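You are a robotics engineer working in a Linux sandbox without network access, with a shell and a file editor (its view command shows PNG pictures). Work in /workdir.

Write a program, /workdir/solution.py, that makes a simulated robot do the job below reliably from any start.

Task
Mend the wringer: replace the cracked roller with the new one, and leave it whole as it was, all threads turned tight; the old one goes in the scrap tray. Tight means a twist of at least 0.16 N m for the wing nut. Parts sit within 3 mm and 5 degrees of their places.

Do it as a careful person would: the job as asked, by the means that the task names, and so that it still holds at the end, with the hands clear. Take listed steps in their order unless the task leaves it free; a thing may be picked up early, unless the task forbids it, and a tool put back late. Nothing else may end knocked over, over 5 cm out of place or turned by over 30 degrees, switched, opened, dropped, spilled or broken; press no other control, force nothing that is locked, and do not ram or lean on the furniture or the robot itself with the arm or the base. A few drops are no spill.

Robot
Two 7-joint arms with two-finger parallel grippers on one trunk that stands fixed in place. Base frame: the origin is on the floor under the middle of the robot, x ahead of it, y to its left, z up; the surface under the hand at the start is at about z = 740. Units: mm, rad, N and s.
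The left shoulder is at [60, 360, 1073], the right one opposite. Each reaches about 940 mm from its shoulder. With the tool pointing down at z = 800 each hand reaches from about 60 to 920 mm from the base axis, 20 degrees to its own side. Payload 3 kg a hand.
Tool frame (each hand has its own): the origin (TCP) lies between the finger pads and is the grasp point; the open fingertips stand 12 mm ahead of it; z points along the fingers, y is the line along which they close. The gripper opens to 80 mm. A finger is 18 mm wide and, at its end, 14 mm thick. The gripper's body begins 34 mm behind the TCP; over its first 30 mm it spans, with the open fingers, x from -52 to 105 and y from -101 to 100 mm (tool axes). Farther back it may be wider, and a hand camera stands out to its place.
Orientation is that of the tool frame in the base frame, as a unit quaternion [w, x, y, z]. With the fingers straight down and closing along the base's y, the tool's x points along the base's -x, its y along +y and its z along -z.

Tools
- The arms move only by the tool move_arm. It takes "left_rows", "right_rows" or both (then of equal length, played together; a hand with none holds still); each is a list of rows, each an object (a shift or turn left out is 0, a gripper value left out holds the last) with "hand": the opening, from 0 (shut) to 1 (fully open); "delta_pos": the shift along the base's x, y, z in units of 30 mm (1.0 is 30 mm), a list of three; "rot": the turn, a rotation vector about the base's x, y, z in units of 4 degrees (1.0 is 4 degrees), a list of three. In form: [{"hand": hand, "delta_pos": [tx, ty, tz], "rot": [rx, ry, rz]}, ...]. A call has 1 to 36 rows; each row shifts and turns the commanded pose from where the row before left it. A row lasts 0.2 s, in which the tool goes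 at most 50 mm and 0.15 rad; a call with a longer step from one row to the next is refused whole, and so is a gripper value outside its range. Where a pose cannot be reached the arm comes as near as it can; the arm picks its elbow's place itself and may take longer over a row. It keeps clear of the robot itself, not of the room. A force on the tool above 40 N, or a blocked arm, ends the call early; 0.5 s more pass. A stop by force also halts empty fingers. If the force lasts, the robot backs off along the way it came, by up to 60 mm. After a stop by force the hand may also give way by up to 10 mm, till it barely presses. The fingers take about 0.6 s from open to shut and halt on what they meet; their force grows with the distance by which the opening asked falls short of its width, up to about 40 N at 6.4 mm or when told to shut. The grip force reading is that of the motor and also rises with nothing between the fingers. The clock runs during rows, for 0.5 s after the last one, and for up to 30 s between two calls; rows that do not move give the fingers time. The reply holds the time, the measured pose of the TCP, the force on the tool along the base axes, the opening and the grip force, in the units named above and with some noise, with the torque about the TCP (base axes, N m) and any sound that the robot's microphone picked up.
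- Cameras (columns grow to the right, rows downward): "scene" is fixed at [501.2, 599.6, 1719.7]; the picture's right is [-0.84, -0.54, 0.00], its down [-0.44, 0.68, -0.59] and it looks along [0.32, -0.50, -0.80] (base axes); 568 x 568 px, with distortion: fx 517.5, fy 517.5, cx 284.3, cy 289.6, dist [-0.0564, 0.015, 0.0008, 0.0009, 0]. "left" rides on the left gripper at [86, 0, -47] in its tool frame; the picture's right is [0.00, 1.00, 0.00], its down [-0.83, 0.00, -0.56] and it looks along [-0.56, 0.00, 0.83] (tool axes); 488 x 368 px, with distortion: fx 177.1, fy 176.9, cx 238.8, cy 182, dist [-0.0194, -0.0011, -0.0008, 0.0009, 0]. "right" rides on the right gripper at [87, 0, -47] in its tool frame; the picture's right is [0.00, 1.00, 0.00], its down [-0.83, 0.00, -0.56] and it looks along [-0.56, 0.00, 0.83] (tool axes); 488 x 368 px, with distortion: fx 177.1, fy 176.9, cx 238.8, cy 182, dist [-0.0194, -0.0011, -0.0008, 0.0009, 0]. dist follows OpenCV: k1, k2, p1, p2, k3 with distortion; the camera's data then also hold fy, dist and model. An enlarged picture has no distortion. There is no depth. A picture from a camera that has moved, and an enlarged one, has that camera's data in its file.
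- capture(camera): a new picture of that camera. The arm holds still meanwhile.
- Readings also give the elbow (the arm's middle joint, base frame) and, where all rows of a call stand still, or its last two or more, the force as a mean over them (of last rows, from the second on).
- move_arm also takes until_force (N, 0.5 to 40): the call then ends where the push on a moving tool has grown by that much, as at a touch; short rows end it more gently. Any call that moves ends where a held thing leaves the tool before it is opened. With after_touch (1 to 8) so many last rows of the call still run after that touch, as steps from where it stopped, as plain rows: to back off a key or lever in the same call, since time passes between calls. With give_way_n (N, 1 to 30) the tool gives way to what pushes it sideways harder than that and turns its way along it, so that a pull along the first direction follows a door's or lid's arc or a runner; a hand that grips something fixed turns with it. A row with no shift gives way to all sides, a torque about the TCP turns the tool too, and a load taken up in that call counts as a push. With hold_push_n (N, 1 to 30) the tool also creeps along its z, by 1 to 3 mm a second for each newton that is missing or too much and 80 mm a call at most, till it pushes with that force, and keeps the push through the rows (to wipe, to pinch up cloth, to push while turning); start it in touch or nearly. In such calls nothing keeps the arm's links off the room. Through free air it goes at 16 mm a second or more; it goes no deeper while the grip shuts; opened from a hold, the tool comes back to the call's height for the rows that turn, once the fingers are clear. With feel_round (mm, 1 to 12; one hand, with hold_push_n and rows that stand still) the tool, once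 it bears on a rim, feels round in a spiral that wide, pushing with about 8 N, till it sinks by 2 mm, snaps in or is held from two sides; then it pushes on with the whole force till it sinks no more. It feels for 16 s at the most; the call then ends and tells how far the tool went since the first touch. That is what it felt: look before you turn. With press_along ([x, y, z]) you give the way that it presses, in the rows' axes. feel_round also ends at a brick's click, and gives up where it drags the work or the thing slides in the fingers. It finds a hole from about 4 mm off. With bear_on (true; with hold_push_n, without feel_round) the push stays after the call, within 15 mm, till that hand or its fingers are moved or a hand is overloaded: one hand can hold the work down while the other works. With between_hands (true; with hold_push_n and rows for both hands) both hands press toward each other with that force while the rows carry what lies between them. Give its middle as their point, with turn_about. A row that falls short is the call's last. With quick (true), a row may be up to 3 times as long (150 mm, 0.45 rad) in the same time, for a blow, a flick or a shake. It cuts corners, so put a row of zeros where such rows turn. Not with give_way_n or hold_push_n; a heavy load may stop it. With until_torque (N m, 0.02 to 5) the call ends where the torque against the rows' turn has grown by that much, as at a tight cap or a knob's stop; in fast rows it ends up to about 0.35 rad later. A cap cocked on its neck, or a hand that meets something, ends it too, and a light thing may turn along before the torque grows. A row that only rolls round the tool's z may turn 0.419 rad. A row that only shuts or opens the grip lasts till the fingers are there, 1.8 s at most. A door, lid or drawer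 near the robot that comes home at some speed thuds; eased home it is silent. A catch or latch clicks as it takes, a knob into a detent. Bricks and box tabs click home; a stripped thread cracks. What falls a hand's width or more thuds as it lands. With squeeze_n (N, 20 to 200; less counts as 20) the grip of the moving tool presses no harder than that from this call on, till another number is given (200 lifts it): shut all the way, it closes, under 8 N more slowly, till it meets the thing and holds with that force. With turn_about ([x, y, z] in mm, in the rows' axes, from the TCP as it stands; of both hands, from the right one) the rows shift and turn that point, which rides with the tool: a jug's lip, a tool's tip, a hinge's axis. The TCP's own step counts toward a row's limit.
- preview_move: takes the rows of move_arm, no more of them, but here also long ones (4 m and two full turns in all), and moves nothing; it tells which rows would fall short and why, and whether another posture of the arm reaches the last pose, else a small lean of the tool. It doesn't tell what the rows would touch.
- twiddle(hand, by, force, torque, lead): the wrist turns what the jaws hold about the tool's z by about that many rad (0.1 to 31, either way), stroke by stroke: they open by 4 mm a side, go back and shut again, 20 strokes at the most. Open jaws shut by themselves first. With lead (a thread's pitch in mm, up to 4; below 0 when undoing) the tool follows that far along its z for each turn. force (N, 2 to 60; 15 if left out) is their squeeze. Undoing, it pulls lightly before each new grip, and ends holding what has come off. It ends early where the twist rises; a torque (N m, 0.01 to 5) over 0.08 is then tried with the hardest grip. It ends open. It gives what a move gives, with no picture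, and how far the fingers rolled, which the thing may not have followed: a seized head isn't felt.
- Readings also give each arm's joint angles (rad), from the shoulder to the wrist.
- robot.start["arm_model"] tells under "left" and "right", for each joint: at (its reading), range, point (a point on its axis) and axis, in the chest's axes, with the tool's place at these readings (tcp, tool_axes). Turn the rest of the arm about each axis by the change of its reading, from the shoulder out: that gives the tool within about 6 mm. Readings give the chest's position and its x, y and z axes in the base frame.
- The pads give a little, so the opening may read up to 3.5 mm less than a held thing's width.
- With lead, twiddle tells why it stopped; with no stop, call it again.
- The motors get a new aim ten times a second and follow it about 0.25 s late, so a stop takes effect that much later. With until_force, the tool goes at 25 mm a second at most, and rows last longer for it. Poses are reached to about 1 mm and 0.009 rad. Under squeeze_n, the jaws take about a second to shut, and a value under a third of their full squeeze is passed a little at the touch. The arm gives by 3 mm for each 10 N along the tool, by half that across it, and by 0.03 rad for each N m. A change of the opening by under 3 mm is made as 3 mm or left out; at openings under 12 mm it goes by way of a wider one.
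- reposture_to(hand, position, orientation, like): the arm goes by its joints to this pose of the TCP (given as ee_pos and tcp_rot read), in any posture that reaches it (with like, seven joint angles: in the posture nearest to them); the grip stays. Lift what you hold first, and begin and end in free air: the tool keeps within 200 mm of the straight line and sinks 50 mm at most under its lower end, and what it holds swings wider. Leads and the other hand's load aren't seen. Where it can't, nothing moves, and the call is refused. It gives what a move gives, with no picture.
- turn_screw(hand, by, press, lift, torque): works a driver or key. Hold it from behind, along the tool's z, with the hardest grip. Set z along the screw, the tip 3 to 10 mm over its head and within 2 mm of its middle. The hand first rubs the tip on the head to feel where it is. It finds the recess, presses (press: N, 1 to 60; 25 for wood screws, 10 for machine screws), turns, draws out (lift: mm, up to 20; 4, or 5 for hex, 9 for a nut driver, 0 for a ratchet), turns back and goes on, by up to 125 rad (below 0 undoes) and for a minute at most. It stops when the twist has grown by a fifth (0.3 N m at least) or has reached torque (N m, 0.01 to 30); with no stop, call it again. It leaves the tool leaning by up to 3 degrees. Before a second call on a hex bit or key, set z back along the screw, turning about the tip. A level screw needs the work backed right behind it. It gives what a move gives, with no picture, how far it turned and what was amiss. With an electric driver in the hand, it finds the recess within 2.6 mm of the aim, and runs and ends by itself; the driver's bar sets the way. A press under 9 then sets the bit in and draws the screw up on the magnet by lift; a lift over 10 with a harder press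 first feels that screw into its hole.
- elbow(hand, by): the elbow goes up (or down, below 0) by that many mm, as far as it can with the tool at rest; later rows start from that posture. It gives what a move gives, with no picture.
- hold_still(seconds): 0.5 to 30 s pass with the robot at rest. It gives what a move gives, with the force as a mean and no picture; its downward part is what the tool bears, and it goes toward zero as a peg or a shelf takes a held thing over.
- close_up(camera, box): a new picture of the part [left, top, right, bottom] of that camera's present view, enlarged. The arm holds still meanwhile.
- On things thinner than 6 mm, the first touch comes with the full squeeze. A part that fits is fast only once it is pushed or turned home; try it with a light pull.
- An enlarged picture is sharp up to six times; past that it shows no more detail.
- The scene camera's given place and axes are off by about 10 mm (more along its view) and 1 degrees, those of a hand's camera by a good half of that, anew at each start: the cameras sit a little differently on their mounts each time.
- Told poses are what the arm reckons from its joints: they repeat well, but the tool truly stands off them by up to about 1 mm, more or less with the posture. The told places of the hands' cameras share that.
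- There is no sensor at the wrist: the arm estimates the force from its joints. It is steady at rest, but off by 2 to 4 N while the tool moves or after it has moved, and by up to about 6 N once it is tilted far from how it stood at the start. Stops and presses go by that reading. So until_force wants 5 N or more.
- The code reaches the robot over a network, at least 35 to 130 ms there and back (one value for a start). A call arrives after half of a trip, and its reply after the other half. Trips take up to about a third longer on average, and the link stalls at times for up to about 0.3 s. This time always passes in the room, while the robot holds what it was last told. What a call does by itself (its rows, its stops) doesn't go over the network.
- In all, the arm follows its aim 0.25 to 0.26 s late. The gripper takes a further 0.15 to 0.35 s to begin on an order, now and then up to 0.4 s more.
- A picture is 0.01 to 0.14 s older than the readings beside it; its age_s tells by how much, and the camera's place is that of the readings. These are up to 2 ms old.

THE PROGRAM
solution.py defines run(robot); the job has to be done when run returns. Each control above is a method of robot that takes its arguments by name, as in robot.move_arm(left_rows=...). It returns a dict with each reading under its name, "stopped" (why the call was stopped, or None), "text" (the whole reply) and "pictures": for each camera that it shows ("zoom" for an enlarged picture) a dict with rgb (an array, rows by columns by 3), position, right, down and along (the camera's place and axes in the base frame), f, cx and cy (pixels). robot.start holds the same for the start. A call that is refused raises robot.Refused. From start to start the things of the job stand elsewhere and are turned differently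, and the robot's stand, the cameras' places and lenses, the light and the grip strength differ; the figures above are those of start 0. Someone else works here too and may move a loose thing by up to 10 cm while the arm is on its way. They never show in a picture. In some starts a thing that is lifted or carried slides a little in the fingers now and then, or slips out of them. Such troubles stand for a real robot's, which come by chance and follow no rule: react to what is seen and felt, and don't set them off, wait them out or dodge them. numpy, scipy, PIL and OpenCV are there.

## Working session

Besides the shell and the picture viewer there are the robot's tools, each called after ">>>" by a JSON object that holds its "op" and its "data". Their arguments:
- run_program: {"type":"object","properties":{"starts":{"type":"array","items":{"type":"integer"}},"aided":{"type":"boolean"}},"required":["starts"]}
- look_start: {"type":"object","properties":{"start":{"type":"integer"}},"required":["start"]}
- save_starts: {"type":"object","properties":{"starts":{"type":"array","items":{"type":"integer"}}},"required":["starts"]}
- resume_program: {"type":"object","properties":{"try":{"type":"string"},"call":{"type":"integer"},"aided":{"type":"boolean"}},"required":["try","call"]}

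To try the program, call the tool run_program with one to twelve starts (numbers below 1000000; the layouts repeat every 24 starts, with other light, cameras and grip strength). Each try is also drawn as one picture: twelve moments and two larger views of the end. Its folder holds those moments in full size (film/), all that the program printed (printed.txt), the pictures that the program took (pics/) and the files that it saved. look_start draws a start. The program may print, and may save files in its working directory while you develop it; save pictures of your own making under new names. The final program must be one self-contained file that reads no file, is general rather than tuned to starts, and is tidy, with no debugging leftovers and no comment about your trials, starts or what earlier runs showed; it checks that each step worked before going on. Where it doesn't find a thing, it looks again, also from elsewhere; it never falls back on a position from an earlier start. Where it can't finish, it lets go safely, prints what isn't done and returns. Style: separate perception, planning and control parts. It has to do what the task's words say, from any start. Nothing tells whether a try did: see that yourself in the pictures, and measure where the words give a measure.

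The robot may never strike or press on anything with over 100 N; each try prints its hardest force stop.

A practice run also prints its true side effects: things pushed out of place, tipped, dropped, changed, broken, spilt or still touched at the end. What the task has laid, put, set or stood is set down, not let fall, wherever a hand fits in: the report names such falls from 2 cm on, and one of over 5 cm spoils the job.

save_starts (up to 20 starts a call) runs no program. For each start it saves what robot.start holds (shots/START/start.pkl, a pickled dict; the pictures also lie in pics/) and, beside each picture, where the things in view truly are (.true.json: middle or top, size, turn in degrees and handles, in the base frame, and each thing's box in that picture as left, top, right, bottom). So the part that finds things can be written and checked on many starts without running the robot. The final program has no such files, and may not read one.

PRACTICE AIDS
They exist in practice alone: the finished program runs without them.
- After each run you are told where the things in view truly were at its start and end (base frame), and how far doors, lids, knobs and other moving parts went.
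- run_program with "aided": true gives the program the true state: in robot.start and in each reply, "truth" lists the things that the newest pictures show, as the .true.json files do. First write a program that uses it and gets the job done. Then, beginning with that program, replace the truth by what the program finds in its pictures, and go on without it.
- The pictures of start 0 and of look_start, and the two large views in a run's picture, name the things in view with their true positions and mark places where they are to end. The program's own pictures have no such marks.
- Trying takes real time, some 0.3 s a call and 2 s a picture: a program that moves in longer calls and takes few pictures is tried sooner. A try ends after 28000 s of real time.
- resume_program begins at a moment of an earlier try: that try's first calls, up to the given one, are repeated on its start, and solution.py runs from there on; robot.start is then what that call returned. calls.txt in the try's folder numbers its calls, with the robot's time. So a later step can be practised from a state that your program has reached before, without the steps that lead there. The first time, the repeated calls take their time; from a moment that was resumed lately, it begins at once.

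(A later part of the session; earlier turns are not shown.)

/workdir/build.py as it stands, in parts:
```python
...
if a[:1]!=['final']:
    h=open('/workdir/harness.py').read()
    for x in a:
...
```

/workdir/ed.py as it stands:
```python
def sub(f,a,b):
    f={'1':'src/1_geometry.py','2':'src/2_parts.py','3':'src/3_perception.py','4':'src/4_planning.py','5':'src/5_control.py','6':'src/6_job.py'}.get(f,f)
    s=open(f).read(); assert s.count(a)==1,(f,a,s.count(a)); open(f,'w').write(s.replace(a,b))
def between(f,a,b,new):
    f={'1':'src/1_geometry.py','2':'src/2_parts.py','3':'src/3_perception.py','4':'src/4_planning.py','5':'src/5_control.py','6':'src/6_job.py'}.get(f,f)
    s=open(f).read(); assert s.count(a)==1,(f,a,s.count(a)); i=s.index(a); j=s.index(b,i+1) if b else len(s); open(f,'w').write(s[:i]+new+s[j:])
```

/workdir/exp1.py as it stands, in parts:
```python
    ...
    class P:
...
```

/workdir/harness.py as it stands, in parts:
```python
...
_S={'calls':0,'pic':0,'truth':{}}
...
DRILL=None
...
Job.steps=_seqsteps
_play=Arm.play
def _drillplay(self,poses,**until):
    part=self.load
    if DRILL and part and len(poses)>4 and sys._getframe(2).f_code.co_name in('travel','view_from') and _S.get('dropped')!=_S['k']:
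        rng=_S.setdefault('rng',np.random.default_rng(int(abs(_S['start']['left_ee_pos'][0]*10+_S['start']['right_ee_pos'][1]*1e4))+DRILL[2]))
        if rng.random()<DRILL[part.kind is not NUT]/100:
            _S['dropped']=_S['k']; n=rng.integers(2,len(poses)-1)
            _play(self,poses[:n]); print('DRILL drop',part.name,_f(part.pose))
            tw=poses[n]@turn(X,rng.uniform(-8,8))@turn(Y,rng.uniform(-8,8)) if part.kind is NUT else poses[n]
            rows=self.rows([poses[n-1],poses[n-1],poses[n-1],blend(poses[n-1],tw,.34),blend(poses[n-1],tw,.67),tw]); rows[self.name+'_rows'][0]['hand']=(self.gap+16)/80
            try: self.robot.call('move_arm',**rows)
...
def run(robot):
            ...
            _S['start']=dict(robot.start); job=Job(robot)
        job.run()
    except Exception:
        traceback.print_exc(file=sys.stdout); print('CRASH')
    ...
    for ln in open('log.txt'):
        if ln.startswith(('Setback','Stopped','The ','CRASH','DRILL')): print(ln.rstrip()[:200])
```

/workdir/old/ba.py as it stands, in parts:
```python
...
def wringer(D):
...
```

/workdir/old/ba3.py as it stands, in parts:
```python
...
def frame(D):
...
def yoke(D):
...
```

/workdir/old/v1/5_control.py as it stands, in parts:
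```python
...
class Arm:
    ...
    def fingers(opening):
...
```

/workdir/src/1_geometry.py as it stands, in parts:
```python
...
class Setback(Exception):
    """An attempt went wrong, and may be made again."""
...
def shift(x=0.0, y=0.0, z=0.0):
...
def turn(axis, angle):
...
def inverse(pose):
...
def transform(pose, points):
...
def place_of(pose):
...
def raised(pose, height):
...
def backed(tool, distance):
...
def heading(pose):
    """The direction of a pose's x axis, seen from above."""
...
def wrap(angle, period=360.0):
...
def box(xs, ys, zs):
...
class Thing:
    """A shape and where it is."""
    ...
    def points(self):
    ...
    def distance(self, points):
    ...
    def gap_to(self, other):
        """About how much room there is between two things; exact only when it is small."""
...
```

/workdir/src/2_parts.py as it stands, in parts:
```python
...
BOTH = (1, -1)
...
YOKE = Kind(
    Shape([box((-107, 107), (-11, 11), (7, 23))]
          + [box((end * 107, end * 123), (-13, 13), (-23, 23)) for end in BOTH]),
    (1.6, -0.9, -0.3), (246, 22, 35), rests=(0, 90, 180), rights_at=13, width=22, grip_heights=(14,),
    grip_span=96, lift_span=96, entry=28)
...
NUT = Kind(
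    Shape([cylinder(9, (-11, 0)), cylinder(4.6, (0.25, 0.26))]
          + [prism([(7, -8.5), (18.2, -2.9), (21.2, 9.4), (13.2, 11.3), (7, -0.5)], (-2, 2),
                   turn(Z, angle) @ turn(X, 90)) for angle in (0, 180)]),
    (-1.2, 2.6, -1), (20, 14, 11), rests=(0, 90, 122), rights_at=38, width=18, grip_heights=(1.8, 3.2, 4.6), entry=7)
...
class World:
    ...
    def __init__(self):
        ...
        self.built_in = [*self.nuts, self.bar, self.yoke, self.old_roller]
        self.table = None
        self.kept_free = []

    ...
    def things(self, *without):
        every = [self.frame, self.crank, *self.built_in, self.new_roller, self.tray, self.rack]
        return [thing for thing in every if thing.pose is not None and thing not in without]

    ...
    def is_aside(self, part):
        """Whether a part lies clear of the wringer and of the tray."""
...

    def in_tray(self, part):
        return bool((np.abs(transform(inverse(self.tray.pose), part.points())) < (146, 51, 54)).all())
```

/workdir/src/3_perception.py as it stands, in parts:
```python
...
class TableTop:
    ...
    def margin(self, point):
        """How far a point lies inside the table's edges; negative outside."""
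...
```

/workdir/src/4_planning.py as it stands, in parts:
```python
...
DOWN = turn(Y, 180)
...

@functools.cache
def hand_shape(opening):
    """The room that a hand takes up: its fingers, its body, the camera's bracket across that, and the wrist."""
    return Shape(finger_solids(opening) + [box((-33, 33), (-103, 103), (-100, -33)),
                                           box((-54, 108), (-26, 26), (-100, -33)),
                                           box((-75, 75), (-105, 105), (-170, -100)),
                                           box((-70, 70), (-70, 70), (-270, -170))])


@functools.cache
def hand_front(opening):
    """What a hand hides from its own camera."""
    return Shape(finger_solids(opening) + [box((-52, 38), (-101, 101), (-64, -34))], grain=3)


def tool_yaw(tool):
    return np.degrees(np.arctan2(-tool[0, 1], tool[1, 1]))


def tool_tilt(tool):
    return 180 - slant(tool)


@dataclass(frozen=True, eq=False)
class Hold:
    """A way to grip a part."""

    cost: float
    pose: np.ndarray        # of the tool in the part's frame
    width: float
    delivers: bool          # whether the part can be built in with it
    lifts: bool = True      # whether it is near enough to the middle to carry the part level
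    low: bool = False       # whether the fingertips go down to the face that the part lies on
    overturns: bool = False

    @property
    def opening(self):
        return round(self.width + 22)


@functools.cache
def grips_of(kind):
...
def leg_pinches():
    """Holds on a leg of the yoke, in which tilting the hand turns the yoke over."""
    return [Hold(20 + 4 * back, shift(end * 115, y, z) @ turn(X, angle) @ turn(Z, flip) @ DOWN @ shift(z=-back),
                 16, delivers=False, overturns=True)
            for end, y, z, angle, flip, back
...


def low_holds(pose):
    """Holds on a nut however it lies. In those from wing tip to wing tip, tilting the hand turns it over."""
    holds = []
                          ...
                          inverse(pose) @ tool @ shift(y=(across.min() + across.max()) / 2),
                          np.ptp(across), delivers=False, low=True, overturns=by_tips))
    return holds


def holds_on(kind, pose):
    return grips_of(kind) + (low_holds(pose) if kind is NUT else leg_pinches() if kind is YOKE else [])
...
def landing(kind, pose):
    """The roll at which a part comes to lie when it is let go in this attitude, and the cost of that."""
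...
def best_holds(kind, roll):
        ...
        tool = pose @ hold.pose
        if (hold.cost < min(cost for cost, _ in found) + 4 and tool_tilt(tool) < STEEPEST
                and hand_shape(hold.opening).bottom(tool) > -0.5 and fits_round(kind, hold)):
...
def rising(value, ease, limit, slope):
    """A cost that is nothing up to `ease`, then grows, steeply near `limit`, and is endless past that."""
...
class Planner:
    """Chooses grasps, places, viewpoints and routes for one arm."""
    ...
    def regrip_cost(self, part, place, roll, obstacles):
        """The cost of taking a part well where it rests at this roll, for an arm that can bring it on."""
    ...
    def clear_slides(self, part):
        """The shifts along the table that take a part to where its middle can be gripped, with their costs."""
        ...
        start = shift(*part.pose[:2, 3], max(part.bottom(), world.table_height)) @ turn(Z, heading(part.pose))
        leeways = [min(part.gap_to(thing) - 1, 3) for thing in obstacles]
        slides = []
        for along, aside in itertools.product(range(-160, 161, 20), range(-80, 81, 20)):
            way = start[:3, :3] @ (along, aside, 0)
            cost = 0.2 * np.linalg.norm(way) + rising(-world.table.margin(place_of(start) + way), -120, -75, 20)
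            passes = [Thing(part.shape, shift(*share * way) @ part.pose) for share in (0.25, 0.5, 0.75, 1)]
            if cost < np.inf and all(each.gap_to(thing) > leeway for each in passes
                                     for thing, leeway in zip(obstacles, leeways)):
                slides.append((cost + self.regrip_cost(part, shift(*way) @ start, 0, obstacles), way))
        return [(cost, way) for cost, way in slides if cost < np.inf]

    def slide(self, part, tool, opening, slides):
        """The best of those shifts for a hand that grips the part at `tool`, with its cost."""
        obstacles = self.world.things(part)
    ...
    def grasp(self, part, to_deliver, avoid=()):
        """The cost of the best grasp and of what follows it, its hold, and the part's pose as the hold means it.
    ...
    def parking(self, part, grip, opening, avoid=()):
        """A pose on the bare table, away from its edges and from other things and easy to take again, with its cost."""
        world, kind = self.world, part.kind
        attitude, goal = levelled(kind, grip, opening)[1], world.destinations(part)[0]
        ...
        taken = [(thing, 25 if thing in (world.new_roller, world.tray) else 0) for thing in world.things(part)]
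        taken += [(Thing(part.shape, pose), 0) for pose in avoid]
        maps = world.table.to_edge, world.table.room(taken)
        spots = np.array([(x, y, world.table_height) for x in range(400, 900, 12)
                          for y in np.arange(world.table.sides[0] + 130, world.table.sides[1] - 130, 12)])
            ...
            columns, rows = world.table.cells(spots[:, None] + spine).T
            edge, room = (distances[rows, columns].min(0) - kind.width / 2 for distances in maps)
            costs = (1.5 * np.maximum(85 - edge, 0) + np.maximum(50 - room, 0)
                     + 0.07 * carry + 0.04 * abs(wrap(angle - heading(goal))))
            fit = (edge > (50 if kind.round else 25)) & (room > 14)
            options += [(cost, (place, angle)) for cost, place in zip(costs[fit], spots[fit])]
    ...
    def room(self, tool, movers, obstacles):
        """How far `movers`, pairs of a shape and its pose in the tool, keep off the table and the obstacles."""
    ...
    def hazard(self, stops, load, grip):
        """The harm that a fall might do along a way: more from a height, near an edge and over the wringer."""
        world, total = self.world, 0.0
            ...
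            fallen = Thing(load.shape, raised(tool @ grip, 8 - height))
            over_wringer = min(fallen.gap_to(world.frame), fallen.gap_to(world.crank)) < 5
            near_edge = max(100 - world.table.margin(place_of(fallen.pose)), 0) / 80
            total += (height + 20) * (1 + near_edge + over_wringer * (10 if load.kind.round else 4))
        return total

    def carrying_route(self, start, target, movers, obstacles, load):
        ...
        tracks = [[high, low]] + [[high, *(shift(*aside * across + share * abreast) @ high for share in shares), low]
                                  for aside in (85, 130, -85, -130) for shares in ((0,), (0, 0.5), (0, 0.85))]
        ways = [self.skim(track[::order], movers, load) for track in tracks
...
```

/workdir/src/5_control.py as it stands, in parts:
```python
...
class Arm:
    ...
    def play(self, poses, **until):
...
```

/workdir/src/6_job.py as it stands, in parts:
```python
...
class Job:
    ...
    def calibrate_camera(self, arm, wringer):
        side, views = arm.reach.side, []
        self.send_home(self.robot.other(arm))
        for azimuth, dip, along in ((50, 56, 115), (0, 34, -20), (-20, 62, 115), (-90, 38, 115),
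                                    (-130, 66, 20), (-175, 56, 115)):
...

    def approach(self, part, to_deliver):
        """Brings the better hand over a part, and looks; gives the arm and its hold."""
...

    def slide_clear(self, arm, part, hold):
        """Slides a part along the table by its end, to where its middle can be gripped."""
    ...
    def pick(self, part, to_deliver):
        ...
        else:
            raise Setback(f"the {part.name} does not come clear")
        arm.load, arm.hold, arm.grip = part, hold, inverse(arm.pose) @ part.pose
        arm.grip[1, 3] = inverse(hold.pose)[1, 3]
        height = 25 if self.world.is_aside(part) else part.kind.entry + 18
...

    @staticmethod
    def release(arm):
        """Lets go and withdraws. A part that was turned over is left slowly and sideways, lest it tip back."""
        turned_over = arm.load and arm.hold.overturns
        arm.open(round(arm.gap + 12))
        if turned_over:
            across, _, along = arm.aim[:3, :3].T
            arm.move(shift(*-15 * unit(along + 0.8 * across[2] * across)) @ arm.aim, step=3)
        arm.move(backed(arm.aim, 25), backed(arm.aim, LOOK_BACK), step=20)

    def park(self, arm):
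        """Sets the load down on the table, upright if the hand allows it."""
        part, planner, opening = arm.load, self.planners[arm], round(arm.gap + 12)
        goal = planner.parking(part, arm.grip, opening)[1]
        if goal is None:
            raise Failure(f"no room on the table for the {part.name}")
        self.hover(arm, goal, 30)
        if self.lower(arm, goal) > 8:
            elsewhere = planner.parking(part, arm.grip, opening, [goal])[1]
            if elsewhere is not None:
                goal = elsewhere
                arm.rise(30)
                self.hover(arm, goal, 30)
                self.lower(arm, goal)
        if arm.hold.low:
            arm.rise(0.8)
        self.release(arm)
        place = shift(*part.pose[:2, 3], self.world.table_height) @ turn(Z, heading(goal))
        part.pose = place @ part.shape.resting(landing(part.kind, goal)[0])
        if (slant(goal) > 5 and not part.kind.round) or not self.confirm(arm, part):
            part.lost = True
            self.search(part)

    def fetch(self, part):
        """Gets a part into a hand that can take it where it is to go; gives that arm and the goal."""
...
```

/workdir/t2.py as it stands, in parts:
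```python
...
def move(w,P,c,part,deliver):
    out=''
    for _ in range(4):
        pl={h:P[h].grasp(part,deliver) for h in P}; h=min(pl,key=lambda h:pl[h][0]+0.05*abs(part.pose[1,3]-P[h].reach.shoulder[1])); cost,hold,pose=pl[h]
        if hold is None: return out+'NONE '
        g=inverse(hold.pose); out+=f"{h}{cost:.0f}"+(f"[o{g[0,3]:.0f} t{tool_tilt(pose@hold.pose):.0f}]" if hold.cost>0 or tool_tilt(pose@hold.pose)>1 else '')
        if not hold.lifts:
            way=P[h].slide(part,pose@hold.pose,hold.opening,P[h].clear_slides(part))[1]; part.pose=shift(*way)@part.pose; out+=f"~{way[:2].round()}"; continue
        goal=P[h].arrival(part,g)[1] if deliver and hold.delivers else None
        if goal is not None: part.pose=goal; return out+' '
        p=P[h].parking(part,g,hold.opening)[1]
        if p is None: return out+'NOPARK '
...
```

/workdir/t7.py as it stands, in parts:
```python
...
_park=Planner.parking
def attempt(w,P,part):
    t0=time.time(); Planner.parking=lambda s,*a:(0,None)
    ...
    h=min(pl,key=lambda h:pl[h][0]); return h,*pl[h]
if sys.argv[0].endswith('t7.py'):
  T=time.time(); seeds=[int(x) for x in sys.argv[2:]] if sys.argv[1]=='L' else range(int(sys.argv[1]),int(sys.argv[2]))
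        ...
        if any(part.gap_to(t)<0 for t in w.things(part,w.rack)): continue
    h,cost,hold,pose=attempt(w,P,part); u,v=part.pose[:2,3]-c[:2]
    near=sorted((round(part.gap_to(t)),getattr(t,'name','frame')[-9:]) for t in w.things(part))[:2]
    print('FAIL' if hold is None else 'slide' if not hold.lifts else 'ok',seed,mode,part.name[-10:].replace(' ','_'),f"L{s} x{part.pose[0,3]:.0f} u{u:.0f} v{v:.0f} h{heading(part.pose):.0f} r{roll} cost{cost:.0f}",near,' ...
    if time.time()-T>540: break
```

View /workdir/v/hand.png

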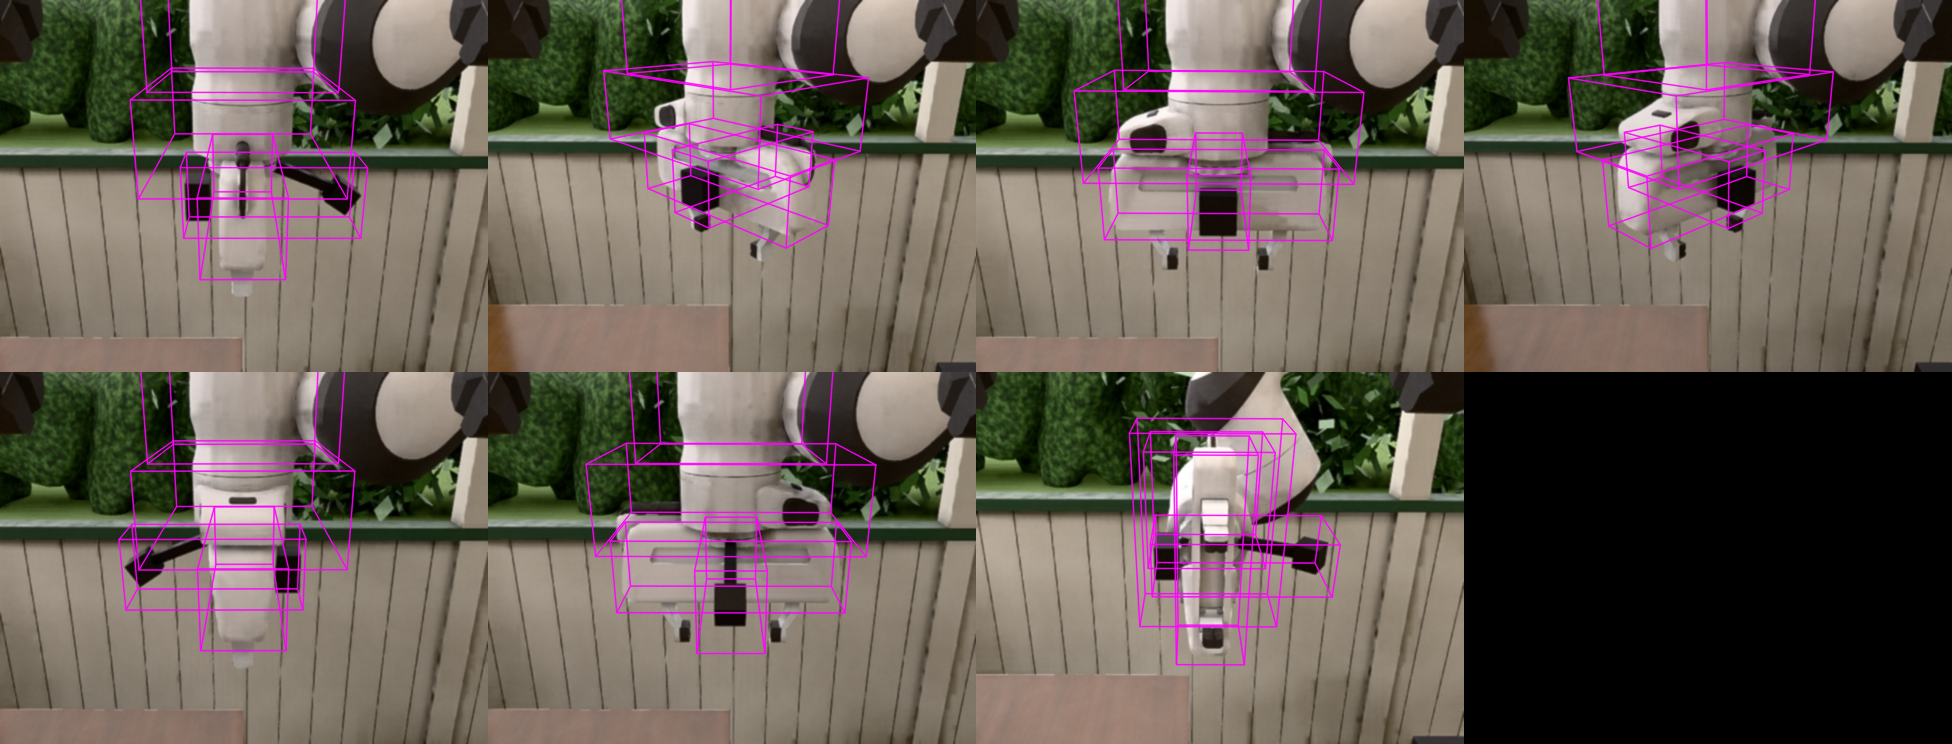

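```bash
cd /workdir; cp -r src old/src_v3; cat > /tmp/e4.py <<'EOF'
from ed import *
sub('4','box((-75, 75), (-105, 105), (-170, -100))','box((-56, 56), (-105, 105), (-170, -100))')
sub('4','box((-70, 70), (-70, 70), (-270, -170))','box((-65, 65), (-65, 65), (-270, -170))')
between('4','''    cost: float
    pose: np.ndarray''','''@functools.cache
def grips_of''','''    cost: float
    pose: np.ndarray            # of the tool in the part's frame
    width: float                # between the fingers; 0 if they only bear on the part
    delivers: bool = False      # whether the part can be built in with it
    lifts: bool = True          # whether it can carry the part, or only slide it
    low: bool = False           # whether the fingertips go down to the face that the part lies on
    overturns: bool = False     # whether tilting the hand turns the part over

    @property
    def opening(self):
        return round(self.width + 22) if self.width else 0


''')
sub('4','''    """Holds on a leg of the yoke, in which tilting the hand turns the yoke over."""''','''    """Holds on a leg of the yoke."""''')
sub('4','16, delivers=False, overturns=True)','16, overturns=True)')
sub('4','''    """Holds on a nut however it lies. In those from wing tip to wing tip, tilting the hand turns it over."""''','''    """Holds on a nut however it lies, best from wing tip to wing tip."""''')
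sub('4','np.ptp(across), delivers=False, low=True','np.ptp(across), low=True')
between('4','def holds_on(kind, pose):','''@functools.cache
def fits_round''','''@functools.cache
def axle_pinches():
    """Holds on an end of a roller's axle."""
    return [Hold(90 + abs(lean), turn(Z, flip) @ shift(end * 115, 0, 1) @ turn(Y, end * lean) @ DOWN, 16, lifts=False)
            for end, flip, lean in itertools.product(BOTH, (0, 180), (0, 12, 24, 36))]


def fingertip_drags(kind, pose):
    """Ways to bear on the top of a part with the shut fingers."""
    top, holds = transform(pose, kind.shape.starts)[:, 2].max(), []
    offsets = np.unique(np.linspace(-kind.grip_span, kind.grip_span, 7))
    for offset, yaw, lean in itertools.product(offsets, range(0, 360, 30), range(-36, 37, 12)):
        x, y, _ = transform(pose, (offset, 0, kind.grip_heights[0]))
        tip = shift(x, y, top + 3) @ turn(Z, heading(pose) + yaw) @ turn(Y, lean) @ DOWN
        holds.append(Hold(300 + 0.3 * abs(offset) + 0.5 * abs(lean) + 0.3 * abs(wrap(yaw, 90)),
                          inverse(pose) @ tip @ shift(9 * np.sign(lean), 0, -12), 0, lifts=False))
    return holds


def holds_on(kind, pose):
    if kind.round:
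        return grips_of(kind) + axle_pinches()
    special = low_holds(pose) if kind is NUT else leg_pinches() if kind is YOKE else []
    return grips_of(kind) + special + fingertip_drags(kind, pose)


''')
sub('4','''        if (hold.cost < min(cost for cost, _ in found) + 4 and tool_tilt''','''        if (hold.lifts and hold.cost < min(cost for cost, _ in found) + 4 and tool_tilt''')
between('4','''        leeways = [min(part.gap_to(thing) - 1, 3)''','''    def slide(self''','''        leeways = [min(part.gap_to(thing) - 1, 3) for thing in obstacles]
        roll, brink = landing(part.kind, part.pose)[0], 75 if part.kind.round else 40
        slides = []
        for along, aside in itertools.product(range(-160, 161, 20), range(-100, 101, 20)):
            way = start[:3, :3] @ (along, aside, 0)
            cost = 0.2 * np.linalg.norm(way) + rising(-world.table.margin(place_of(start) + way), -120, -brink, 20)
            passes = [Thing(part.shape, shift(*share * way) @ part.pose) for share in np.linspace(0, 1, 6)[1:]]
            if cost < np.inf and all(each.gap_to(thing) > leeway for each in passes
                                     for thing, leeway in zip(obstacles, leeways)):
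                slides.append((cost + self.regrip_cost(part, shift(*way) @ start, roll, obstacles), way))
        return [(cost, way) for cost, way in slides if cost < np.inf]

''')
# parking
sub('4','''        """A pose on the bare table, away from its edges and from other things and easy to take again, with its cost."""
''','''        """A pose on the bare table that is easy to take again, with its cost.

        It keeps off the table's edges, off other things, and off those in `avoid` by the margin given with each.
        """
''')
sub('4','''        taken += [(Thing(part.shape, pose), 0) for pose in avoid]
        maps = world.table.to_edge, world.table.room(taken)
''','''        maps = world.table.to_edge, world.table.room([*taken, *avoid]), world.table.room([(world.frame, 0)])
''')
sub('4','''            edge, room = (distances''','''            edge, room, lane = (distances''')
sub('4','''np.maximum(50 - room, 0)
''','''np.maximum(50 - room, 0)
                     + (0 if kind is NUT else 0.8) * np.maximum(130 - lane, 0)
''')
sub('4','''more from a height, near an edge and over the wringer."""''','''more from a height, near an edge and by the wringer."""''')
between('4','''            over_wringer = min(fallen''','''        return total''','''            gap = min(fallen.gap_to(world.frame), fallen.gap_to(world.crank))
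            by_wringer = (10 if load.kind.round else 4) if gap < 5 else 2 * (gap < 55)
            far = max(np.linalg.norm((place_of(fallen.pose) - self.reach.shoulder)[:2]) - 780, 0) / 20
            near_edge = max(100 - world.table.margin(place_of(fallen.pose)), 0) / 80
            total += (height + 20) * (1 + by_wringer + far + near_edge)
''')
sub('4','for aside in (85, 130, -85, -130)','for aside in (90, 135, -90, -135)')
sub('2','''    def in_tray(self, part):''','''    def neighbours(self, part):
        """The parts that lie on the table close to one, the nearest first."""
        loose = [other for other in self.parts if other is not part and self.is_aside(other)]
        return sorted((other for other in loose if other.distance(part.points()).min() < 100), key=part.gap_to)

    def in_tray(self, part):''')
sub('2','''        self.table = None
''','''        self.parts = [*self.built_in, self.new_roller]
        self.table = None
''')
sub('2','[self.frame, self.crank, *self.built_in, self.new_roller, self.tray, self.rack]','[self.frame, self.crank, *self.parts, self.tray, self.rack]')
# job
between('6','''        for _ in range(4):
            if part.lost:
                self.search(part)
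            plans''','''            self.send_home(self.robot.other(arm))
            arm.open(hold.opening)''','''        for _ in range(4):
            self.tidy_up()
            plans = {arm: self.planners[arm].grasp(part, to_deliver, self.misses) for arm in self.robot.arms}
            arm = min(plans, key=lambda arm: plans[arm][0] + 0.05 * abs(part.pose[1, 3] - arm.reach.shoulder[1]))
            cost, hold, pose = plans[arm]
            if cost == np.inf:
                self.make_room(part)
                continue
''')
sub('6','''    def approach(self, part, to_deliver):''','''    def tidy_up(self):
        """Sets down what the hands hold, and finds what is lost."""
        for arm in self.robot.arms:
            if arm.load:
                self.park(arm)
        for part in self.world.parts:
            if part.lost:
                self.search(part)

    def make_room(self, part):
        """Moves a neighbour away from a part that no hand can get at."""
        for other in self.world.neighbours(part):
            if any(planner.grasp(other, False)[0] < np.inf for planner in self.planners.values()):
                return self.park(self.pick(other, to_deliver=False), [(part, 105)])
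        part.lost = True
        raise Setback(f"no hand can take the {part.name} as it lies")

    def approach(self, part, to_deliver):''')
between('6','    def slide_clear(self','''        else:
            raise Setback(f"the {part.name} does not come clear")''','''    @staticmethod
    def bear_on(arm, part, tool):
        """Presses the shut fingers on the top of a part."""
        arm.move(backed(tool, 20), step=15)
        if not arm.feel(raised(tool, -14)):
            part.lost = True
            raise Setback(f"the fingers missed the {part.name}")
        arm.play([raised(arm.aim, -2.5)])

    def slide_clear(self, arm, part, hold):
        """Slides a part along the table, to where it can be gripped well."""
        planner, tool = self.planners[arm], part.pose @ hold.pose
        way = planner.slide(part, tool, hold.opening, planner.clear_slides(part))[1]
        if way is None:
            return
        if hold.width:
            self.close_on(arm, part, tool, hold.width)
            arm.play([raised(arm.aim, 1)])
        else:
            self.bear_on(arm, part, tool)
        start, part.lost = place_of(arm.pose), True
        arm.feel(shift(*way) @ arm.aim, 12 if hold.width else 22)
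        part.pose = shift(*(place_of(arm.pose) - start)[:2]) @ part.pose
        self.release(arm)
        self.confirm(arm, part)

    def pick(self, part, to_deliver):
        """Takes a part and lifts it clear; gives the arm that holds it."""
        for _ in range(4):
            arm, hold = self.approach(part, to_deliver)
            if hold.lifts:
                break
            self.slide_clear(arm, part, hold)
''')
sub('6','''does not come clear")
''','''does not come clear")
        self.close_on(arm, part, part.pose @ hold.pose, hold.width, hold.low)
''')
sub('6','''    def park(self, arm):
''','''    def park(self, arm, avoid=()):
''')
sub('6','goal = planner.parking(part, arm.grip, opening)[1]','goal = planner.parking(part, arm.grip, opening, avoid)[1]')
sub('6','planner.parking(part, arm.grip, opening, [goal])[1]','planner.parking(part, arm.grip, opening, [*avoid, (Thing(part.shape, goal), 0)])[1]')
sub('6','''    def fetch(self, part):''','''    def fetch(self, part):''')
EOF
python3 /tmp/e4.py; python3 - <<'EOF'
s=open('/workdir/t7.py').read()
a=s.index('def attempt'); b=s.index("if sys.argv[0].endswith('t7.py')")
s=s[:a]+'''def plan(P,part):
    Planner.parking=lambda s,*a:(0,None)
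    pl={h:P[h].grasp(part,False) for h in P}; Planner.parking=_park
    h=min(pl,key=lambda h:pl[h][0]); return h,*pl[h]
def attempt(w,P,part):
    tag=''
    for _ in range(5):
        h,cost,hold,pose=plan(P,part)
        if hold is None:
            for o in w.neighbours(part):
                h,cost,hold,pose=plan(P,o)
                if hold is not None: o.pose=shift(0,3000,0)@o.pose; tag+='N'; break
            else: return 'FAIL'+tag,cost
        elif hold.lifts: return 'ok'+tag,cost
        else:
            way=P[h].slide(part,pose@hold.pose,hold.opening,P[h].clear_slides(part))[1]; part.pose=shift(*way)@part.pose; tag+={0:'D',16:'A'}.get(hold.width,'S')
    return 'FAILloop',cost
'''+s[b:]
s=s.replace("h,cost,hold,pose=attempt(w,P,part); u,v","u,v").replace("    print('FAIL' if hold is None else 'slide' if not hold.lifts else 'ok',","    p0=part.pose; res,cost=attempt(w,P,part); part.pose=p0\n    print(res,")
open('/workdir/t7.py','w').write(s)
EOF
(timeout 570 python3 t2.py 0 1 2 3 4 5 6 7 8 9 10 11 > /tmp/a.txt 2>&1 & timeout 570 python3 t2.py 12 13 14 15 16 17 18 19 20 21 22 23 > /tmp/b.txt 2>&1; wait); cat /tmp/a.txt /tmp/b.txt
```

```text
0 K[ 14. 480.] l34(-70,528,90) r25(-94,-216,30) r66[o-11 t6](38,-516,15) l78[o1 t6](-142,0,90) | r36[o12 t12] l20[o12 t0] l22[o1 t6] r26[o-11 t6] l0 r0  36s
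1 K[ 16. 480.] l34(-116,516,90) r28(88,-432,105) r41(40,-516,-15) l54(64,456,180) | r17[o12 t0] l9[o12 t0] l0 r0 l0 r0  38s
2 K[ 14. 480.] l30(-82,216,120) r36(-94,-204,30) l75(-154,-12,90) l64(14,480,165) | r31[o12 t24] l13[o12 t0] l9 l11 l0 r6  33s
3 K[ 16. 480.] l21(-116,324,90) r20(-104,-264,60) r34(40,-468,30) l54(16,456,180) | r108[o-12 t0] l299[o-58 t12]~[-98. -17.]l7[o12 t0] l0 r0 l0 r0  39s
4 K[ 26. 480.] l19(-106,216,120) r25(-106,-384,75) r62[o-11 t6](38,-480,15) l76[o1 t6](-142,420,90) | r74[o24 t19] l44[o12 t0] l22[o1 t6] r26[o-11 t6] l0 r0  25s
5 K[ 28. 480.] l17(-116,240,90) r21(-92,-228,15) l55(52,480,165) l53(-152,0,90) | r15[o12 t6] l14[o12 t0] l0 l0 l0 r0  25s
6 K[ 14. 480.] l34(-70,528,90) r37(-94,-204,15) l73(-154,0,90) l66(26,468,-165) | r37[o12 t24] l13[o12 t0] l9 l11 l0 r6  44s
7 K[ 16. 480.] l25(-116,384,90) r21(-92,-228,15) r40(40,-516,15) r51(-116,-384,90) | r22[o12 t0] l15[o12 t0] r0 r0 l0 r0  23s
8 K[ 28. 480.] l19(-116,264,90) r30(76,-468,105) r54(28,-540,-15) l52(-140,468,90) | r7[o12 t0] l31[o24 t0] l0 r0 l0 r0  30s
9 K[ 16. 480.] l32(-104,180,135) r22(-104,-228,30) r39(40,-528,15) r47(-116,-396,90) | r20[o-0 t6] l15[o12 t0] r0 r0 l0 r0  46s
10 K[ 14. 480.] l37(-106,96,180) r35(-106,-444,90) l88(-154,-96,90) l80(14,528,165) | r31[o12 t24] l19[o12 t0] l9 l11 l0 r6  28s
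11 K[ 16. 480.] l35(-20,528,180) r24(-92,-216,15) r46(40,-528,-0) l53(-152,0,90) | r7[o12 t0] l13[o12 t0] l0 r0 l0 r0  36s
12 K[ 14. 480.] l19(-106,216,120) r28(-94,-228,15) l73(-154,0,90) l59(-106,420,90) | r51[o12 t24] l26[o12 t12] l9 l11 l0 r6  31s
13 K[ 16. 480.] l34(-68,528,90) r30(-92,-468,90) l60(-152,0,90) l62(76,456,180) | r26[o12 t18] l7[o12 t0] l2 l0 l0 r0  43s
14 K[ 16. 480.] l25(-116,384,90) r30(-92,-456,75) r39(40,-528,15) r59(52,-456,15) | r7[o12 t0] r57[o23 t17] r0 r0 l0 r0  24s
15 K[ 16. 480.] l23(-104,216,135) r21(-104,-252,60) r51(40,-528,-15) l53(-152,0,90) | r26[o12 t6] l7[o12 t0] l0 r12 l0 r0  22s
16 K[ 16. 480.] l20(-116,228,90) r22(-92,-228,15) r39(52,-528,15) r53(-152,0,90) | r7[o12 t0] l15[o12 t0] r0 r0 l0 r0  16s
17 K[ 16. 480.] l25(-116,384,90) r29(28,-456,90) r58(40,-528,-15) r53(-152,0,90) | r20[o-12 t6] r20[o24 t6] r0 r0 l0 r0  23s
18 K[-104.  432.] l30(16,468,105) r30(-8,-468,105) r48(52,-528,15) l48(88,516,150) | r7[o12 t0] l15[o12 t0] l10 r0 l0 r0  21s
19 K[ 14. 480.] l40(-70,528,90) r30(-82,-468,105) r68(26,-528,15) r64(-142,0,90) | r13[o12 t6] l31[o12 t0] r9 r14[o1 t6] l6 r0  44s
20 K[ 16. 480.] l34(-116,516,90) r29(-104,-444,90) r38(40,-516,15) r53(-152,12,90) | r14[o12 t0] l26[o12 t0] r0 r0 l0 r0  39s
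21 K[ 16. 480.] l21(-116,312,90) r25(-92,-216,15) r39(40,-528,15) r56(40,-456,15) | r7[o12 t0] l302[o58 t12]~[-93. -37.]r9[o12 t0] r0 r0 l0 r0  37s
22 K[ 28. 480.] l20(-116,228,90) r31(-116,-468,90) r55(52,-540,-0) r53(-152,0,90) | r7[o12 t0] l18[o12 t0] r0 r0 l0 r0  25s
23 K[ 28. 480.] l20(-116,228,90) r24(-104,-216,30) r44(40,-528,-15) r53(-152,0,90) | r7[o12 t0] l15[o12 t0] r0 r0 l0 r0  23s
```

```bash
cd /workdir; (timeout 570 python3 t7a.py A 0 1 2 3 4 5 6 7 8 9 10 11 > /tmp/a.txt 2>&1 & timeout 570 python3 t7a.py B 12 13 14 15 16 17 18 19 20 21 22 23 > /tmp/b.txt 2>&1; wait); cat /tmp/a.txt /tmp/b.txt | tr '\n' ';'
```

```text
0 10;1 10;2 10;3 10;4 10;5 10;6 10;7 10;8 10;9 10;10 10;11 10;12 10;13 10;14 10;15 10;16 10;17 10;18 10;19 10;20 10;21 10;22 10;23 10;
```

```bash
cd /workdir; (timeout 575 python3 t7.py 0 1000 > /tmp/a.txt 2>&1 & timeout 575 python3 t7.py 1000 2000 > /tmp/b.txt 2>&1; wait); cat /tmp/a.txt /tmp/b.txt | awk '{print $1,$4}' | sort | uniq -c | tr '\n' ';' | tr -s ' '; echo; grep -h FAIL /tmp/a.txt /tmp/b.txt | grep -v " u[0-9]" | sort -k4,4 | cut -c1-130; echo behind; grep -h FAIL /tmp/a.txt /tmp/b.txt | grep " u[0-9]" | awk '{print $4,$6,$7,$8}' | sort | tr '\n' ';'
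```

```text
 3 FAIL aring_yoke; 1 FAIL ked_roller; 5 FAIL new_roller; 11 FAIL t_wing_nut; 1 FAILN ked_roller; 131 ok aring_yoke; 132 ok essure_bar; 33 ok ked_roller; 68 ok new_roller; 288 ok t_wing_nut; 1 okA ked_roller; 3 okA new_roller; 1 okD aring_yoke; 16 okD essure_bar; 4 okD t_wing_nut; 4 okN aring_yoke; 10 okN ked_roller; 12 okN new_roller; 1 okNN new_roller; 2 okNS ked_roller;
FAIL 1004 drop t_wing_nut L17 x716 u-4 v183 h-179 r0 costinf [(14, 'frame'), (53, 'rack')] 1s
FAIL 1140 drop t_wing_nut L20 x643 u-77 v-184 h89 r90 costinf [(20, 'frame'), (25, 'crap tray')] 1s
FAIL 1312 drop t_wing_nut L0 x742 u-28 v-189 h-86 r0 costinf [(5, 'frame'), (8, 'frame')] 1s
behind
aring_yoke x817 u97 v6;aring_yoke x850 u80 v11;aring_yoke x919 u149 v34;ked_roller x824 u104 v-145;ked_roller x881 u111 v5;new_roller x799 u79 v163;new_roller x821 u101 v15;new_roller x839 u69 v-31;new_roller x848 u128 v-1;new_roller x857 u87 v99;t_wing_nut x775 u55 v167;t_wing_nut x787 u67 v125;t_wing_nut x790 u70 v-115;t_wing_nut x829 u59 v-43;t_wing_nut x831 u111 v-71;t_wing_nut x840 u70 v152;t_wing_nut x870 u100 v126;t_wing_nut x871 u151 v68;
```

```bash
cd /workdir; python3 - <<'EOF'
from ed import *
sub('harness.py',"n=rng.integers(2,len(poses)-1)\n","""n=rng.integers(2,len(poses)-1)
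            if DRILL[2]>=1000:
                want=_S['job'].world.frame.pose[0,3]-rng.uniform(70,105); d=[abs((p@self.grip)[0,3]-want)+max(abs((p@self.grip)[1,3]-_S['job'].world.frame.pose[1,3])-(200 if part.kind is NUT else 60),0) for p in poses[:-1]]; n=max(int(np.argmin(d))+1,2); n=min(n,len(poses)-1)
""")
sub('harness.py',"        job.run()\n","        _S['job']=job; job.run()\n")
sub('harness.py',"_play=Arm.play\n","""_play=Arm.play
def _trace(name):
    f=getattr(Job,name)
    def g(self,*a): print('TRACE',name,[getattr(x,'name',getattr(x,'width','')) for x in a]); return f(self,*a)
    setattr(Job,name,g)
for _n in('make_room','slide_clear'): _trace(_n)
""")
sub('harness.py',"'CRASH','DRILL'","'CRASH','DRILL','TRACE'")
EOF
cat build.py; python3 build.py drill=0,75,1000 seq=0,1,2,3,4,5,6,7,8
```

```text
import sys,glob
s=''.join(open(f).read() for f in sorted(glob.glob('/workdir/src/[0-9]*.py')))
a=sys.argv[1:]
if a[:1]!=['final']:
    h=open('/workdir/harness.py').read()
    for x in a:
        k,v=x.split('=')
        if k=='resume':
            d,n=v.split(':'); h=h.replace('RESUME=None',f'RESUME=({d!r},{n})')
            import pickle; print('resume at call',pickle.load(open(f'/workdir/runs/{d}/state{n}.pkl','rb'))['calls'])
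        if k in('seq','drill'): h=h.replace(k.upper()+'=None',f'{k.upper()}=[{v}]')
        if k=='stop': h=h.replace('STOP=None',f'STOP={v}')
    s+=h
open('/workdir/solution.py','w').write(s); compile(s,'solution.py','exec'); print(len(s.split('\n')),'lines')
2180 lines
```

>>> {"op": "run_program", "data": {"starts": [83,24,29,30], "aided": true}}

```text
start 83: the program ran to its end; ended at 706 s after 496 calls; force stops 0; side effects: wr yoke on the floor; wr nut0 on the floor; picture: runs/034_start83/film.png
truly, at the start (base frame, mm): new roller middle [627.0, 331.0, 762.0], turned 107.0 degrees; bearing yoke middle [720.0, 0.0, 875.0], turned -90.0 degrees; pressure bar middle [720.0, 0.0, 906.0], turned -90.0 degrees; wing nut middle [720.0, 134.0, 926.0], turned -90.0 degrees; wing nut middle [720.0, -134.0, 926.0], turned -90.0 degrees; cracked roller middle [720.0, 0.0, 844.0], turned -90.0 degrees; scrap top [706.0, -369.0, 744.0], turned -2.0 degrees
truly, at the end (base frame, mm): new roller middle [172.0, 75.0, 67.0], turned -80.0 degrees; pressure bar middle [658.0, 0.0, 748.0], turned -90.0 degrees; wing nut middle [134.0, 817.0, 9.0], turned -103.0 degrees; wing nut middle [615.0, -212.0, 751.0], turned 0.0 degrees; cracked roller middle [706.0, -370.0, 766.0], turned 178.0 degrees; scrap top [706.0, -369.0, 744.0], turned -2.0 degrees; scrap tray middle [706.0, -369.0, 752.0], turned -2.0 degrees
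truly, parts that move: wringer crank turns from 0 (shut) to 360 (open) degrees: 0 at the start, 0 to 0 on the way, -0 at the end
solution.py:2072: RuntimeWarning: invalid value encountered in arcsin
  def _f(p): return f"[{p[0,3]:.1f} {p[1,3]:.1f} {p[2,3]:.1f}|{heading(p):.1f} p{np.degrees(np.arcsin(p[2,0])):.1f} r{np.degrees(np.arcsin(p[2,1])):.1f}]"
DRILL drop pressure bar [652.4 0.5 925.1|89.9 p-0.1 r0.0]
Setback (take off the pressure bar): the pressure bar slipped out of the fingers.
DRILL drop bearing yoke [637.2 -0.2 887.2|90.0 p-0.1 r0.1]
Setback (take off the bearing yoke): the bearing yoke slipped out of the fingers.
DRILL drop cracked roller [628.7 -1.0 908.7|90.2 p2.5 r-0.0]
Setback (put the cracked roller in the scrap tray): the cracked roller slipped out of the fingers.
DRILL drop new roller [630.6 -0.1 906.9|89.8 p-0.1 r-0.0]
Setback (fit the new roller): the new roller slipped out of the fingers.
TRACE make_room ['new roller']
Setback (fit the new roller): no hand can take the new roller as it lies.
TRACE make_room ['new roller']
Setback (fit the new roller): no hand can take the new roller as it lies.
TRACE make_room ['new roller']
Setback (fit the new roller): no hand can take the new roller as it lies.
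TRACE make_room ['new roller']
Setback (fit the new roller): no hand can take the new roller as it lies.
TRACE make_room ['new roller']
Setback (fit the new roller): no hand can take the new roller as it lies.
TRACE make_room ['new roller']
Setback (fit the new roller): no hand can take the new roller as it lies.
TRACE make_room ['new roller']
Setback (fit the new roller): no hand can take the new roller as it lies.
TRACE make_room ['new roller']
Setback (fit the new roller): no hand can take the new roller as it lies.
Setback (fit the new roller): the fingers met something beside the new roller.
Stopped: could not fit the new roller. Not done: fit the new roller; fit the bearing yoke; fit the pressure bar.

start 24: the program ran to its end; ended at 818 s after 554 calls; force stops 0; side effects: wr old on the floor; wr old was dropped, not set down; picture: runs/034_start24/film.png
truly, at the start (base frame, mm): new roller middle [678.0, 302.0, 766.0], turned -142.0 degrees; bearing yoke middle [770.0, 0.0, 875.0], turned -90.0 degrees; pressure bar middle [770.0, 0.0, 906.0], turned -90.0 degrees; wing nut middle [770.0, 134.0, 926.0], turned -90.0 degrees; wing nut middle [770.0, -134.0, 926.0], turned -90.0 degrees; cracked roller middle [770.0, 0.0, 844.0], turned -90.0 degrees; scrap top [835.0, -327.0, 744.0], turned 9.0 degrees
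truly, at the end (base frame, mm): new roller middle [678.0, 302.0, 766.0], turned -142.0 degrees; bearing yoke middle [843.0, 529.0, 753.0], turned -16.0 degrees; pressure bar middle [809.0, -511.0, 748.0], turned -165.0 degrees; wing nut middle [782.0, 470.0, 751.0], turned -165.0 degrees; wing nut middle [659.0, -422.0, 751.0], turned 69.0 degrees; cracked roller middle [213.0, -370.0, 22.0], turned 58.0 degrees; scrap top [835.0, -327.0, 744.0], turned 9.0 degrees; scrap tray middle [835.0, -327.0, 752.0], turned 9.0 degrees
truly, parts that move: wringer crank turns from 0 (shut) to 360 (open) degrees: 0 at the start, 0 to 0 on the way, 0 at the end
solution.py:2072: RuntimeWarning: invalid value encountered in arcsin
  def _f(p): return f"[{p[0,3]:.1f} {p[1,3]:.1f} {p[2,3]:.1f}|{heading(p):.1f} p{np.degrees(np.arcsin(p[2,0])):.1f} r{np.degrees(np.arcsin(p[2,1])):.1f}]"
DRILL drop pressure bar [680.8 -1.1 908.3|90.0 p-0.1 r-0.2]
Setback (take off the pressure bar): the pressure bar slipped out of the fingers.
TRACE slide_clear ['right', 'pressure bar', 0]
Setback (take off the bearing yoke): the bearing yoke slipped out of the fingers.
DRILL drop cracked roller [666.2 0.1 876.8|90.0 p0.0 r-12.2]
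Setback (put the cracked roller in the scrap tray): the cracked roller slipped out of the fingers.
Setback (put the cracked roller in the scrap tray): the fingers missed the cracked roller.
TRACE make_room ['cracked roller']
TRACE make_room ['cracked roller']
Setback (put the cracked roller in the scrap tray): the right wing nut slipped out of the fingers.
TRACE make_room ['cracked roller']
Setback (put the cracked roller in the scrap tray): no hand can take the cracked roller as it lies.
TRACE make_room ['cracked roller']
Setback (put the cracked roller in the scrap tray): no hand can take the cracked roller as it lies.
Stopped: the cracked roller is nowhere in sight. Not done: put the cracked roller in the scrap tray; fit the new roller; fit the bearing yoke; fit the pressure bar.

start 29: the program ran to its end; ended at 881 s after 499 calls; force stops 0; side effects: none; picture: runs/034_start29/film.png
truly, at the start (base frame, mm): new roller middle [820.0, 344.0, 770.0], turned -23.0 degrees; bearing yoke middle [720.0, 50.0, 875.0], turned -90.0 degrees; pressure bar middle [720.0, 50.0, 906.0], turned -90.0 degrees; wing nut middle [720.0, 184.0, 926.0], turned -90.0 degrees; wing nut middle [720.0, -84.0, 926.0], turned -90.0 degrees; cracked roller middle [720.0, 50.0, 844.0], turned -90.0 degrees; scrap top [781.0, -323.0, 744.0], turned 6.0 degrees
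truly, at the end (base frame, mm): new roller middle [651.0, 42.0, 762.0], turned -90.0 degrees; bearing yoke middle [724.0, -479.0, 763.0], turned 180.0 degrees; pressure bar middle [604.0, 479.0, 748.0], turned -90.0 degrees; wing nut middle [752.0, 607.0, 751.0], turned 164.0 degrees; wing nut middle [604.0, -229.0, 751.0], turned 75.0 degrees; cracked roller middle [781.0, -324.0, 766.0], turned -174.0 degrees; scrap top [782.0, -323.0, 744.0], turned 6.0 degrees; scrap tray middle [782.0, -323.0, 752.0], turned 6.0 degrees
truly, parts that move: wringer crank turns from 0 (shut) to 360 (open) degrees: 0 at the start, 0 to 0.1 on the way, 0.1 at the end
Setback (take off the left wing nut): the left wing nut slipped out of the fingers.
Setback (take off the right wing nut): the right wing nut slipped out of the fingers.
DRILL drop cracked roller [640.6 49.9 912.0|89.7 p-0.2 r-6.4]
Setback (put the cracked roller in the scrap tray): the cracked roller slipped out of the fingers.
Setback (put the cracked roller in the scrap tray): the fingers missed the cracked roller.
DRILL drop new roller [651.6 51.4 914.8|89.8 p-0.1 r-0.0]
Setback (fit the new roller): the new roller slipped out of the fingers.
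TRACE make_room ['new roller']
TRACE make_room ['new roller']
TRACE make_room ['new roller']
Setback (fit the new roller): no hand can take the new roller as it lies.
TRACE make_room ['new roller']
Setback (fit the new roller): no hand can take the new roller as it lies.
TRACE make_room ['new roller']
Setback (fit the new roller): no hand can take the new roller as it lies.
TRACE make_room ['new roller']
Setback (fit the new roller): no hand can take the new roller as it lies.
TRACE make_room ['new roller']
Setback (fit the new roller): no hand can take the new roller as it lies.
TRACE make_room ['new roller']
Setback (fit the new roller): no hand can take the new roller as it lies.
TRACE make_room ['new roller']
Setback (fit the new roller): no hand can take the new roller as it lies.
TRACE make_room ['new roller']
Setback (fit the new roller): no hand can take the new roller as it lies.
TRACE make_room ['new roller']
Setback (fit the new roller): no hand can take the new roller as it lies.
Stopped: could not fit the new roller. Not done: fit the new roller; fit the bearing yoke; fit the pressure bar.

start 30: the program ran to its end; ended at 1005 s after 609 calls; force stops 1, the hardest at 40 N; side effects: wr old was dropped, not set down; picture: runs/034_start30/film.png
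truly, at the start (base frame, mm): new roller middle [737.0, 338.0, 770.0], turned 8.0 degrees; bearing yoke middle [770.0, 50.0, 875.0], turned -90.0 degrees; pressure bar middle [770.0, 50.0, 906.0], turned -90.0 degrees; wing nut middle [770.0, 184.0, 926.0], turned -90.0 degrees; wing nut middle [770.0, -84.0, 926.0], turned -90.0 degrees; cracked roller middle [770.0, 50.0, 844.0], turned -90.0 degrees; scrap top [815.0, -291.0, 744.0], turned -5.0 degrees
truly, at the end (base frame, mm): new roller middle [737.0, 338.0, 770.0], turned 8.0 degrees; bearing yoke middle [799.0, 595.0, 753.0], turned -4.0 degrees; pressure bar middle [829.0, -487.0, 748.0], turned -165.0 degrees; wing nut middle [644.0, 523.0, 751.0], turned -8.0 degrees; wing nut middle [712.0, -446.0, 751.0], turned -90.0 degrees; cracked roller middle [703.0, 39.0, 762.0], turned -90.0 degrees; scrap top [815.0, -291.0, 744.0], turned -5.0 degrees; scrap tray middle [815.0, -291.0, 752.0], turned -5.0 degrees
truly, parts that move: wringer crank turns from 0 (shut) to 360 (open) degrees: 0 at the start, -0.2 to 0 on the way, -0.2 at the end
solution.py:2072: RuntimeWarning: invalid value encountered in arcsin
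  def _f(p): return f"[{p[0,3]:.1f} {p[1,3]:.1f} {p[2,3]:.1f}|{heading(p):.1f} p{np.degrees(np.arcsin(p[2,0])):.1f} r{np.degrees(np.arcsin(p[2,1])):.1f}]"
Setback (take off the left wing nut): stopped in row 10 (left hand): the force on the tool passed its limit at 40 N (the readings are from after the stop); the commanded pose is now the measured one.
DRILL drop pressure bar [690.7 50.5 917.3|90.0 p0.1 r0.0]
Setback (take off the pressure bar): the pressure bar slipped out of the fingers.
DRILL drop bearing yoke [700.4 50.0 921.0|90.0 p-0.1 r0.2]
Setback (take off the bearing yoke): the bearing yoke slipped out of the fingers.
DRILL drop cracked roller [680.8 49.6 904.8|89.9 p0.2 r-23.9]
Setback (put the cracked roller in the scrap tray): the cracked roller slipped out of the fingers.
TRACE make_room ['cracked roller']
Setback (put the cracked roller in the scrap tray): the left wing nut slipped out of the fingers.
TRACE make_room ['cracked roller']
TRACE make_room ['cracked roller']
TRACE slide_clear ['right', 'pressure bar', 0]
TRACE make_room ['cracked roller']
Setback (put the cracked roller in the scrap tray): the bearing yoke slipped out of the fingers.
TRACE make_room ['cracked roller']
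Setback (put the cracked roller in the scrap tray): no hand can take the cracked roller as it lies.
TRACE make_room ['cracked roller']
Setback (put the cracked roller in the scrap tray): no hand can take the cracked roller as it lies.
TRACE make_room ['cracked roller']
Setback (put the cracked roller in the scrap tray): no hand can take the cracked roller as it lies.
TRACE make_room ['cracked roller']
Setback (put the cracked roller in the scrap tray): no hand can take the cracked roller as it lies.
TRACE make_room ['cracked roller']
Setback (put the cracked roller in the scrap tray): no hand can take the cracked roller as it lies.
TRACE make_room ['cracked roller']
Setback (put the cracked roller in the scrap tray): no hand can take the cracked roller as it lies.
TRACE make_room ['cracked roller']
Setback (put the cracked roller in the scrap tray): no hand can take the cracked roller as it lies.
Stopped: could not put the cracked roller in the scrap tray. Not done: put the cracked roller in the scrap tray; fit the new roller; fit the bearing yoke; fit the pressure bar.
```

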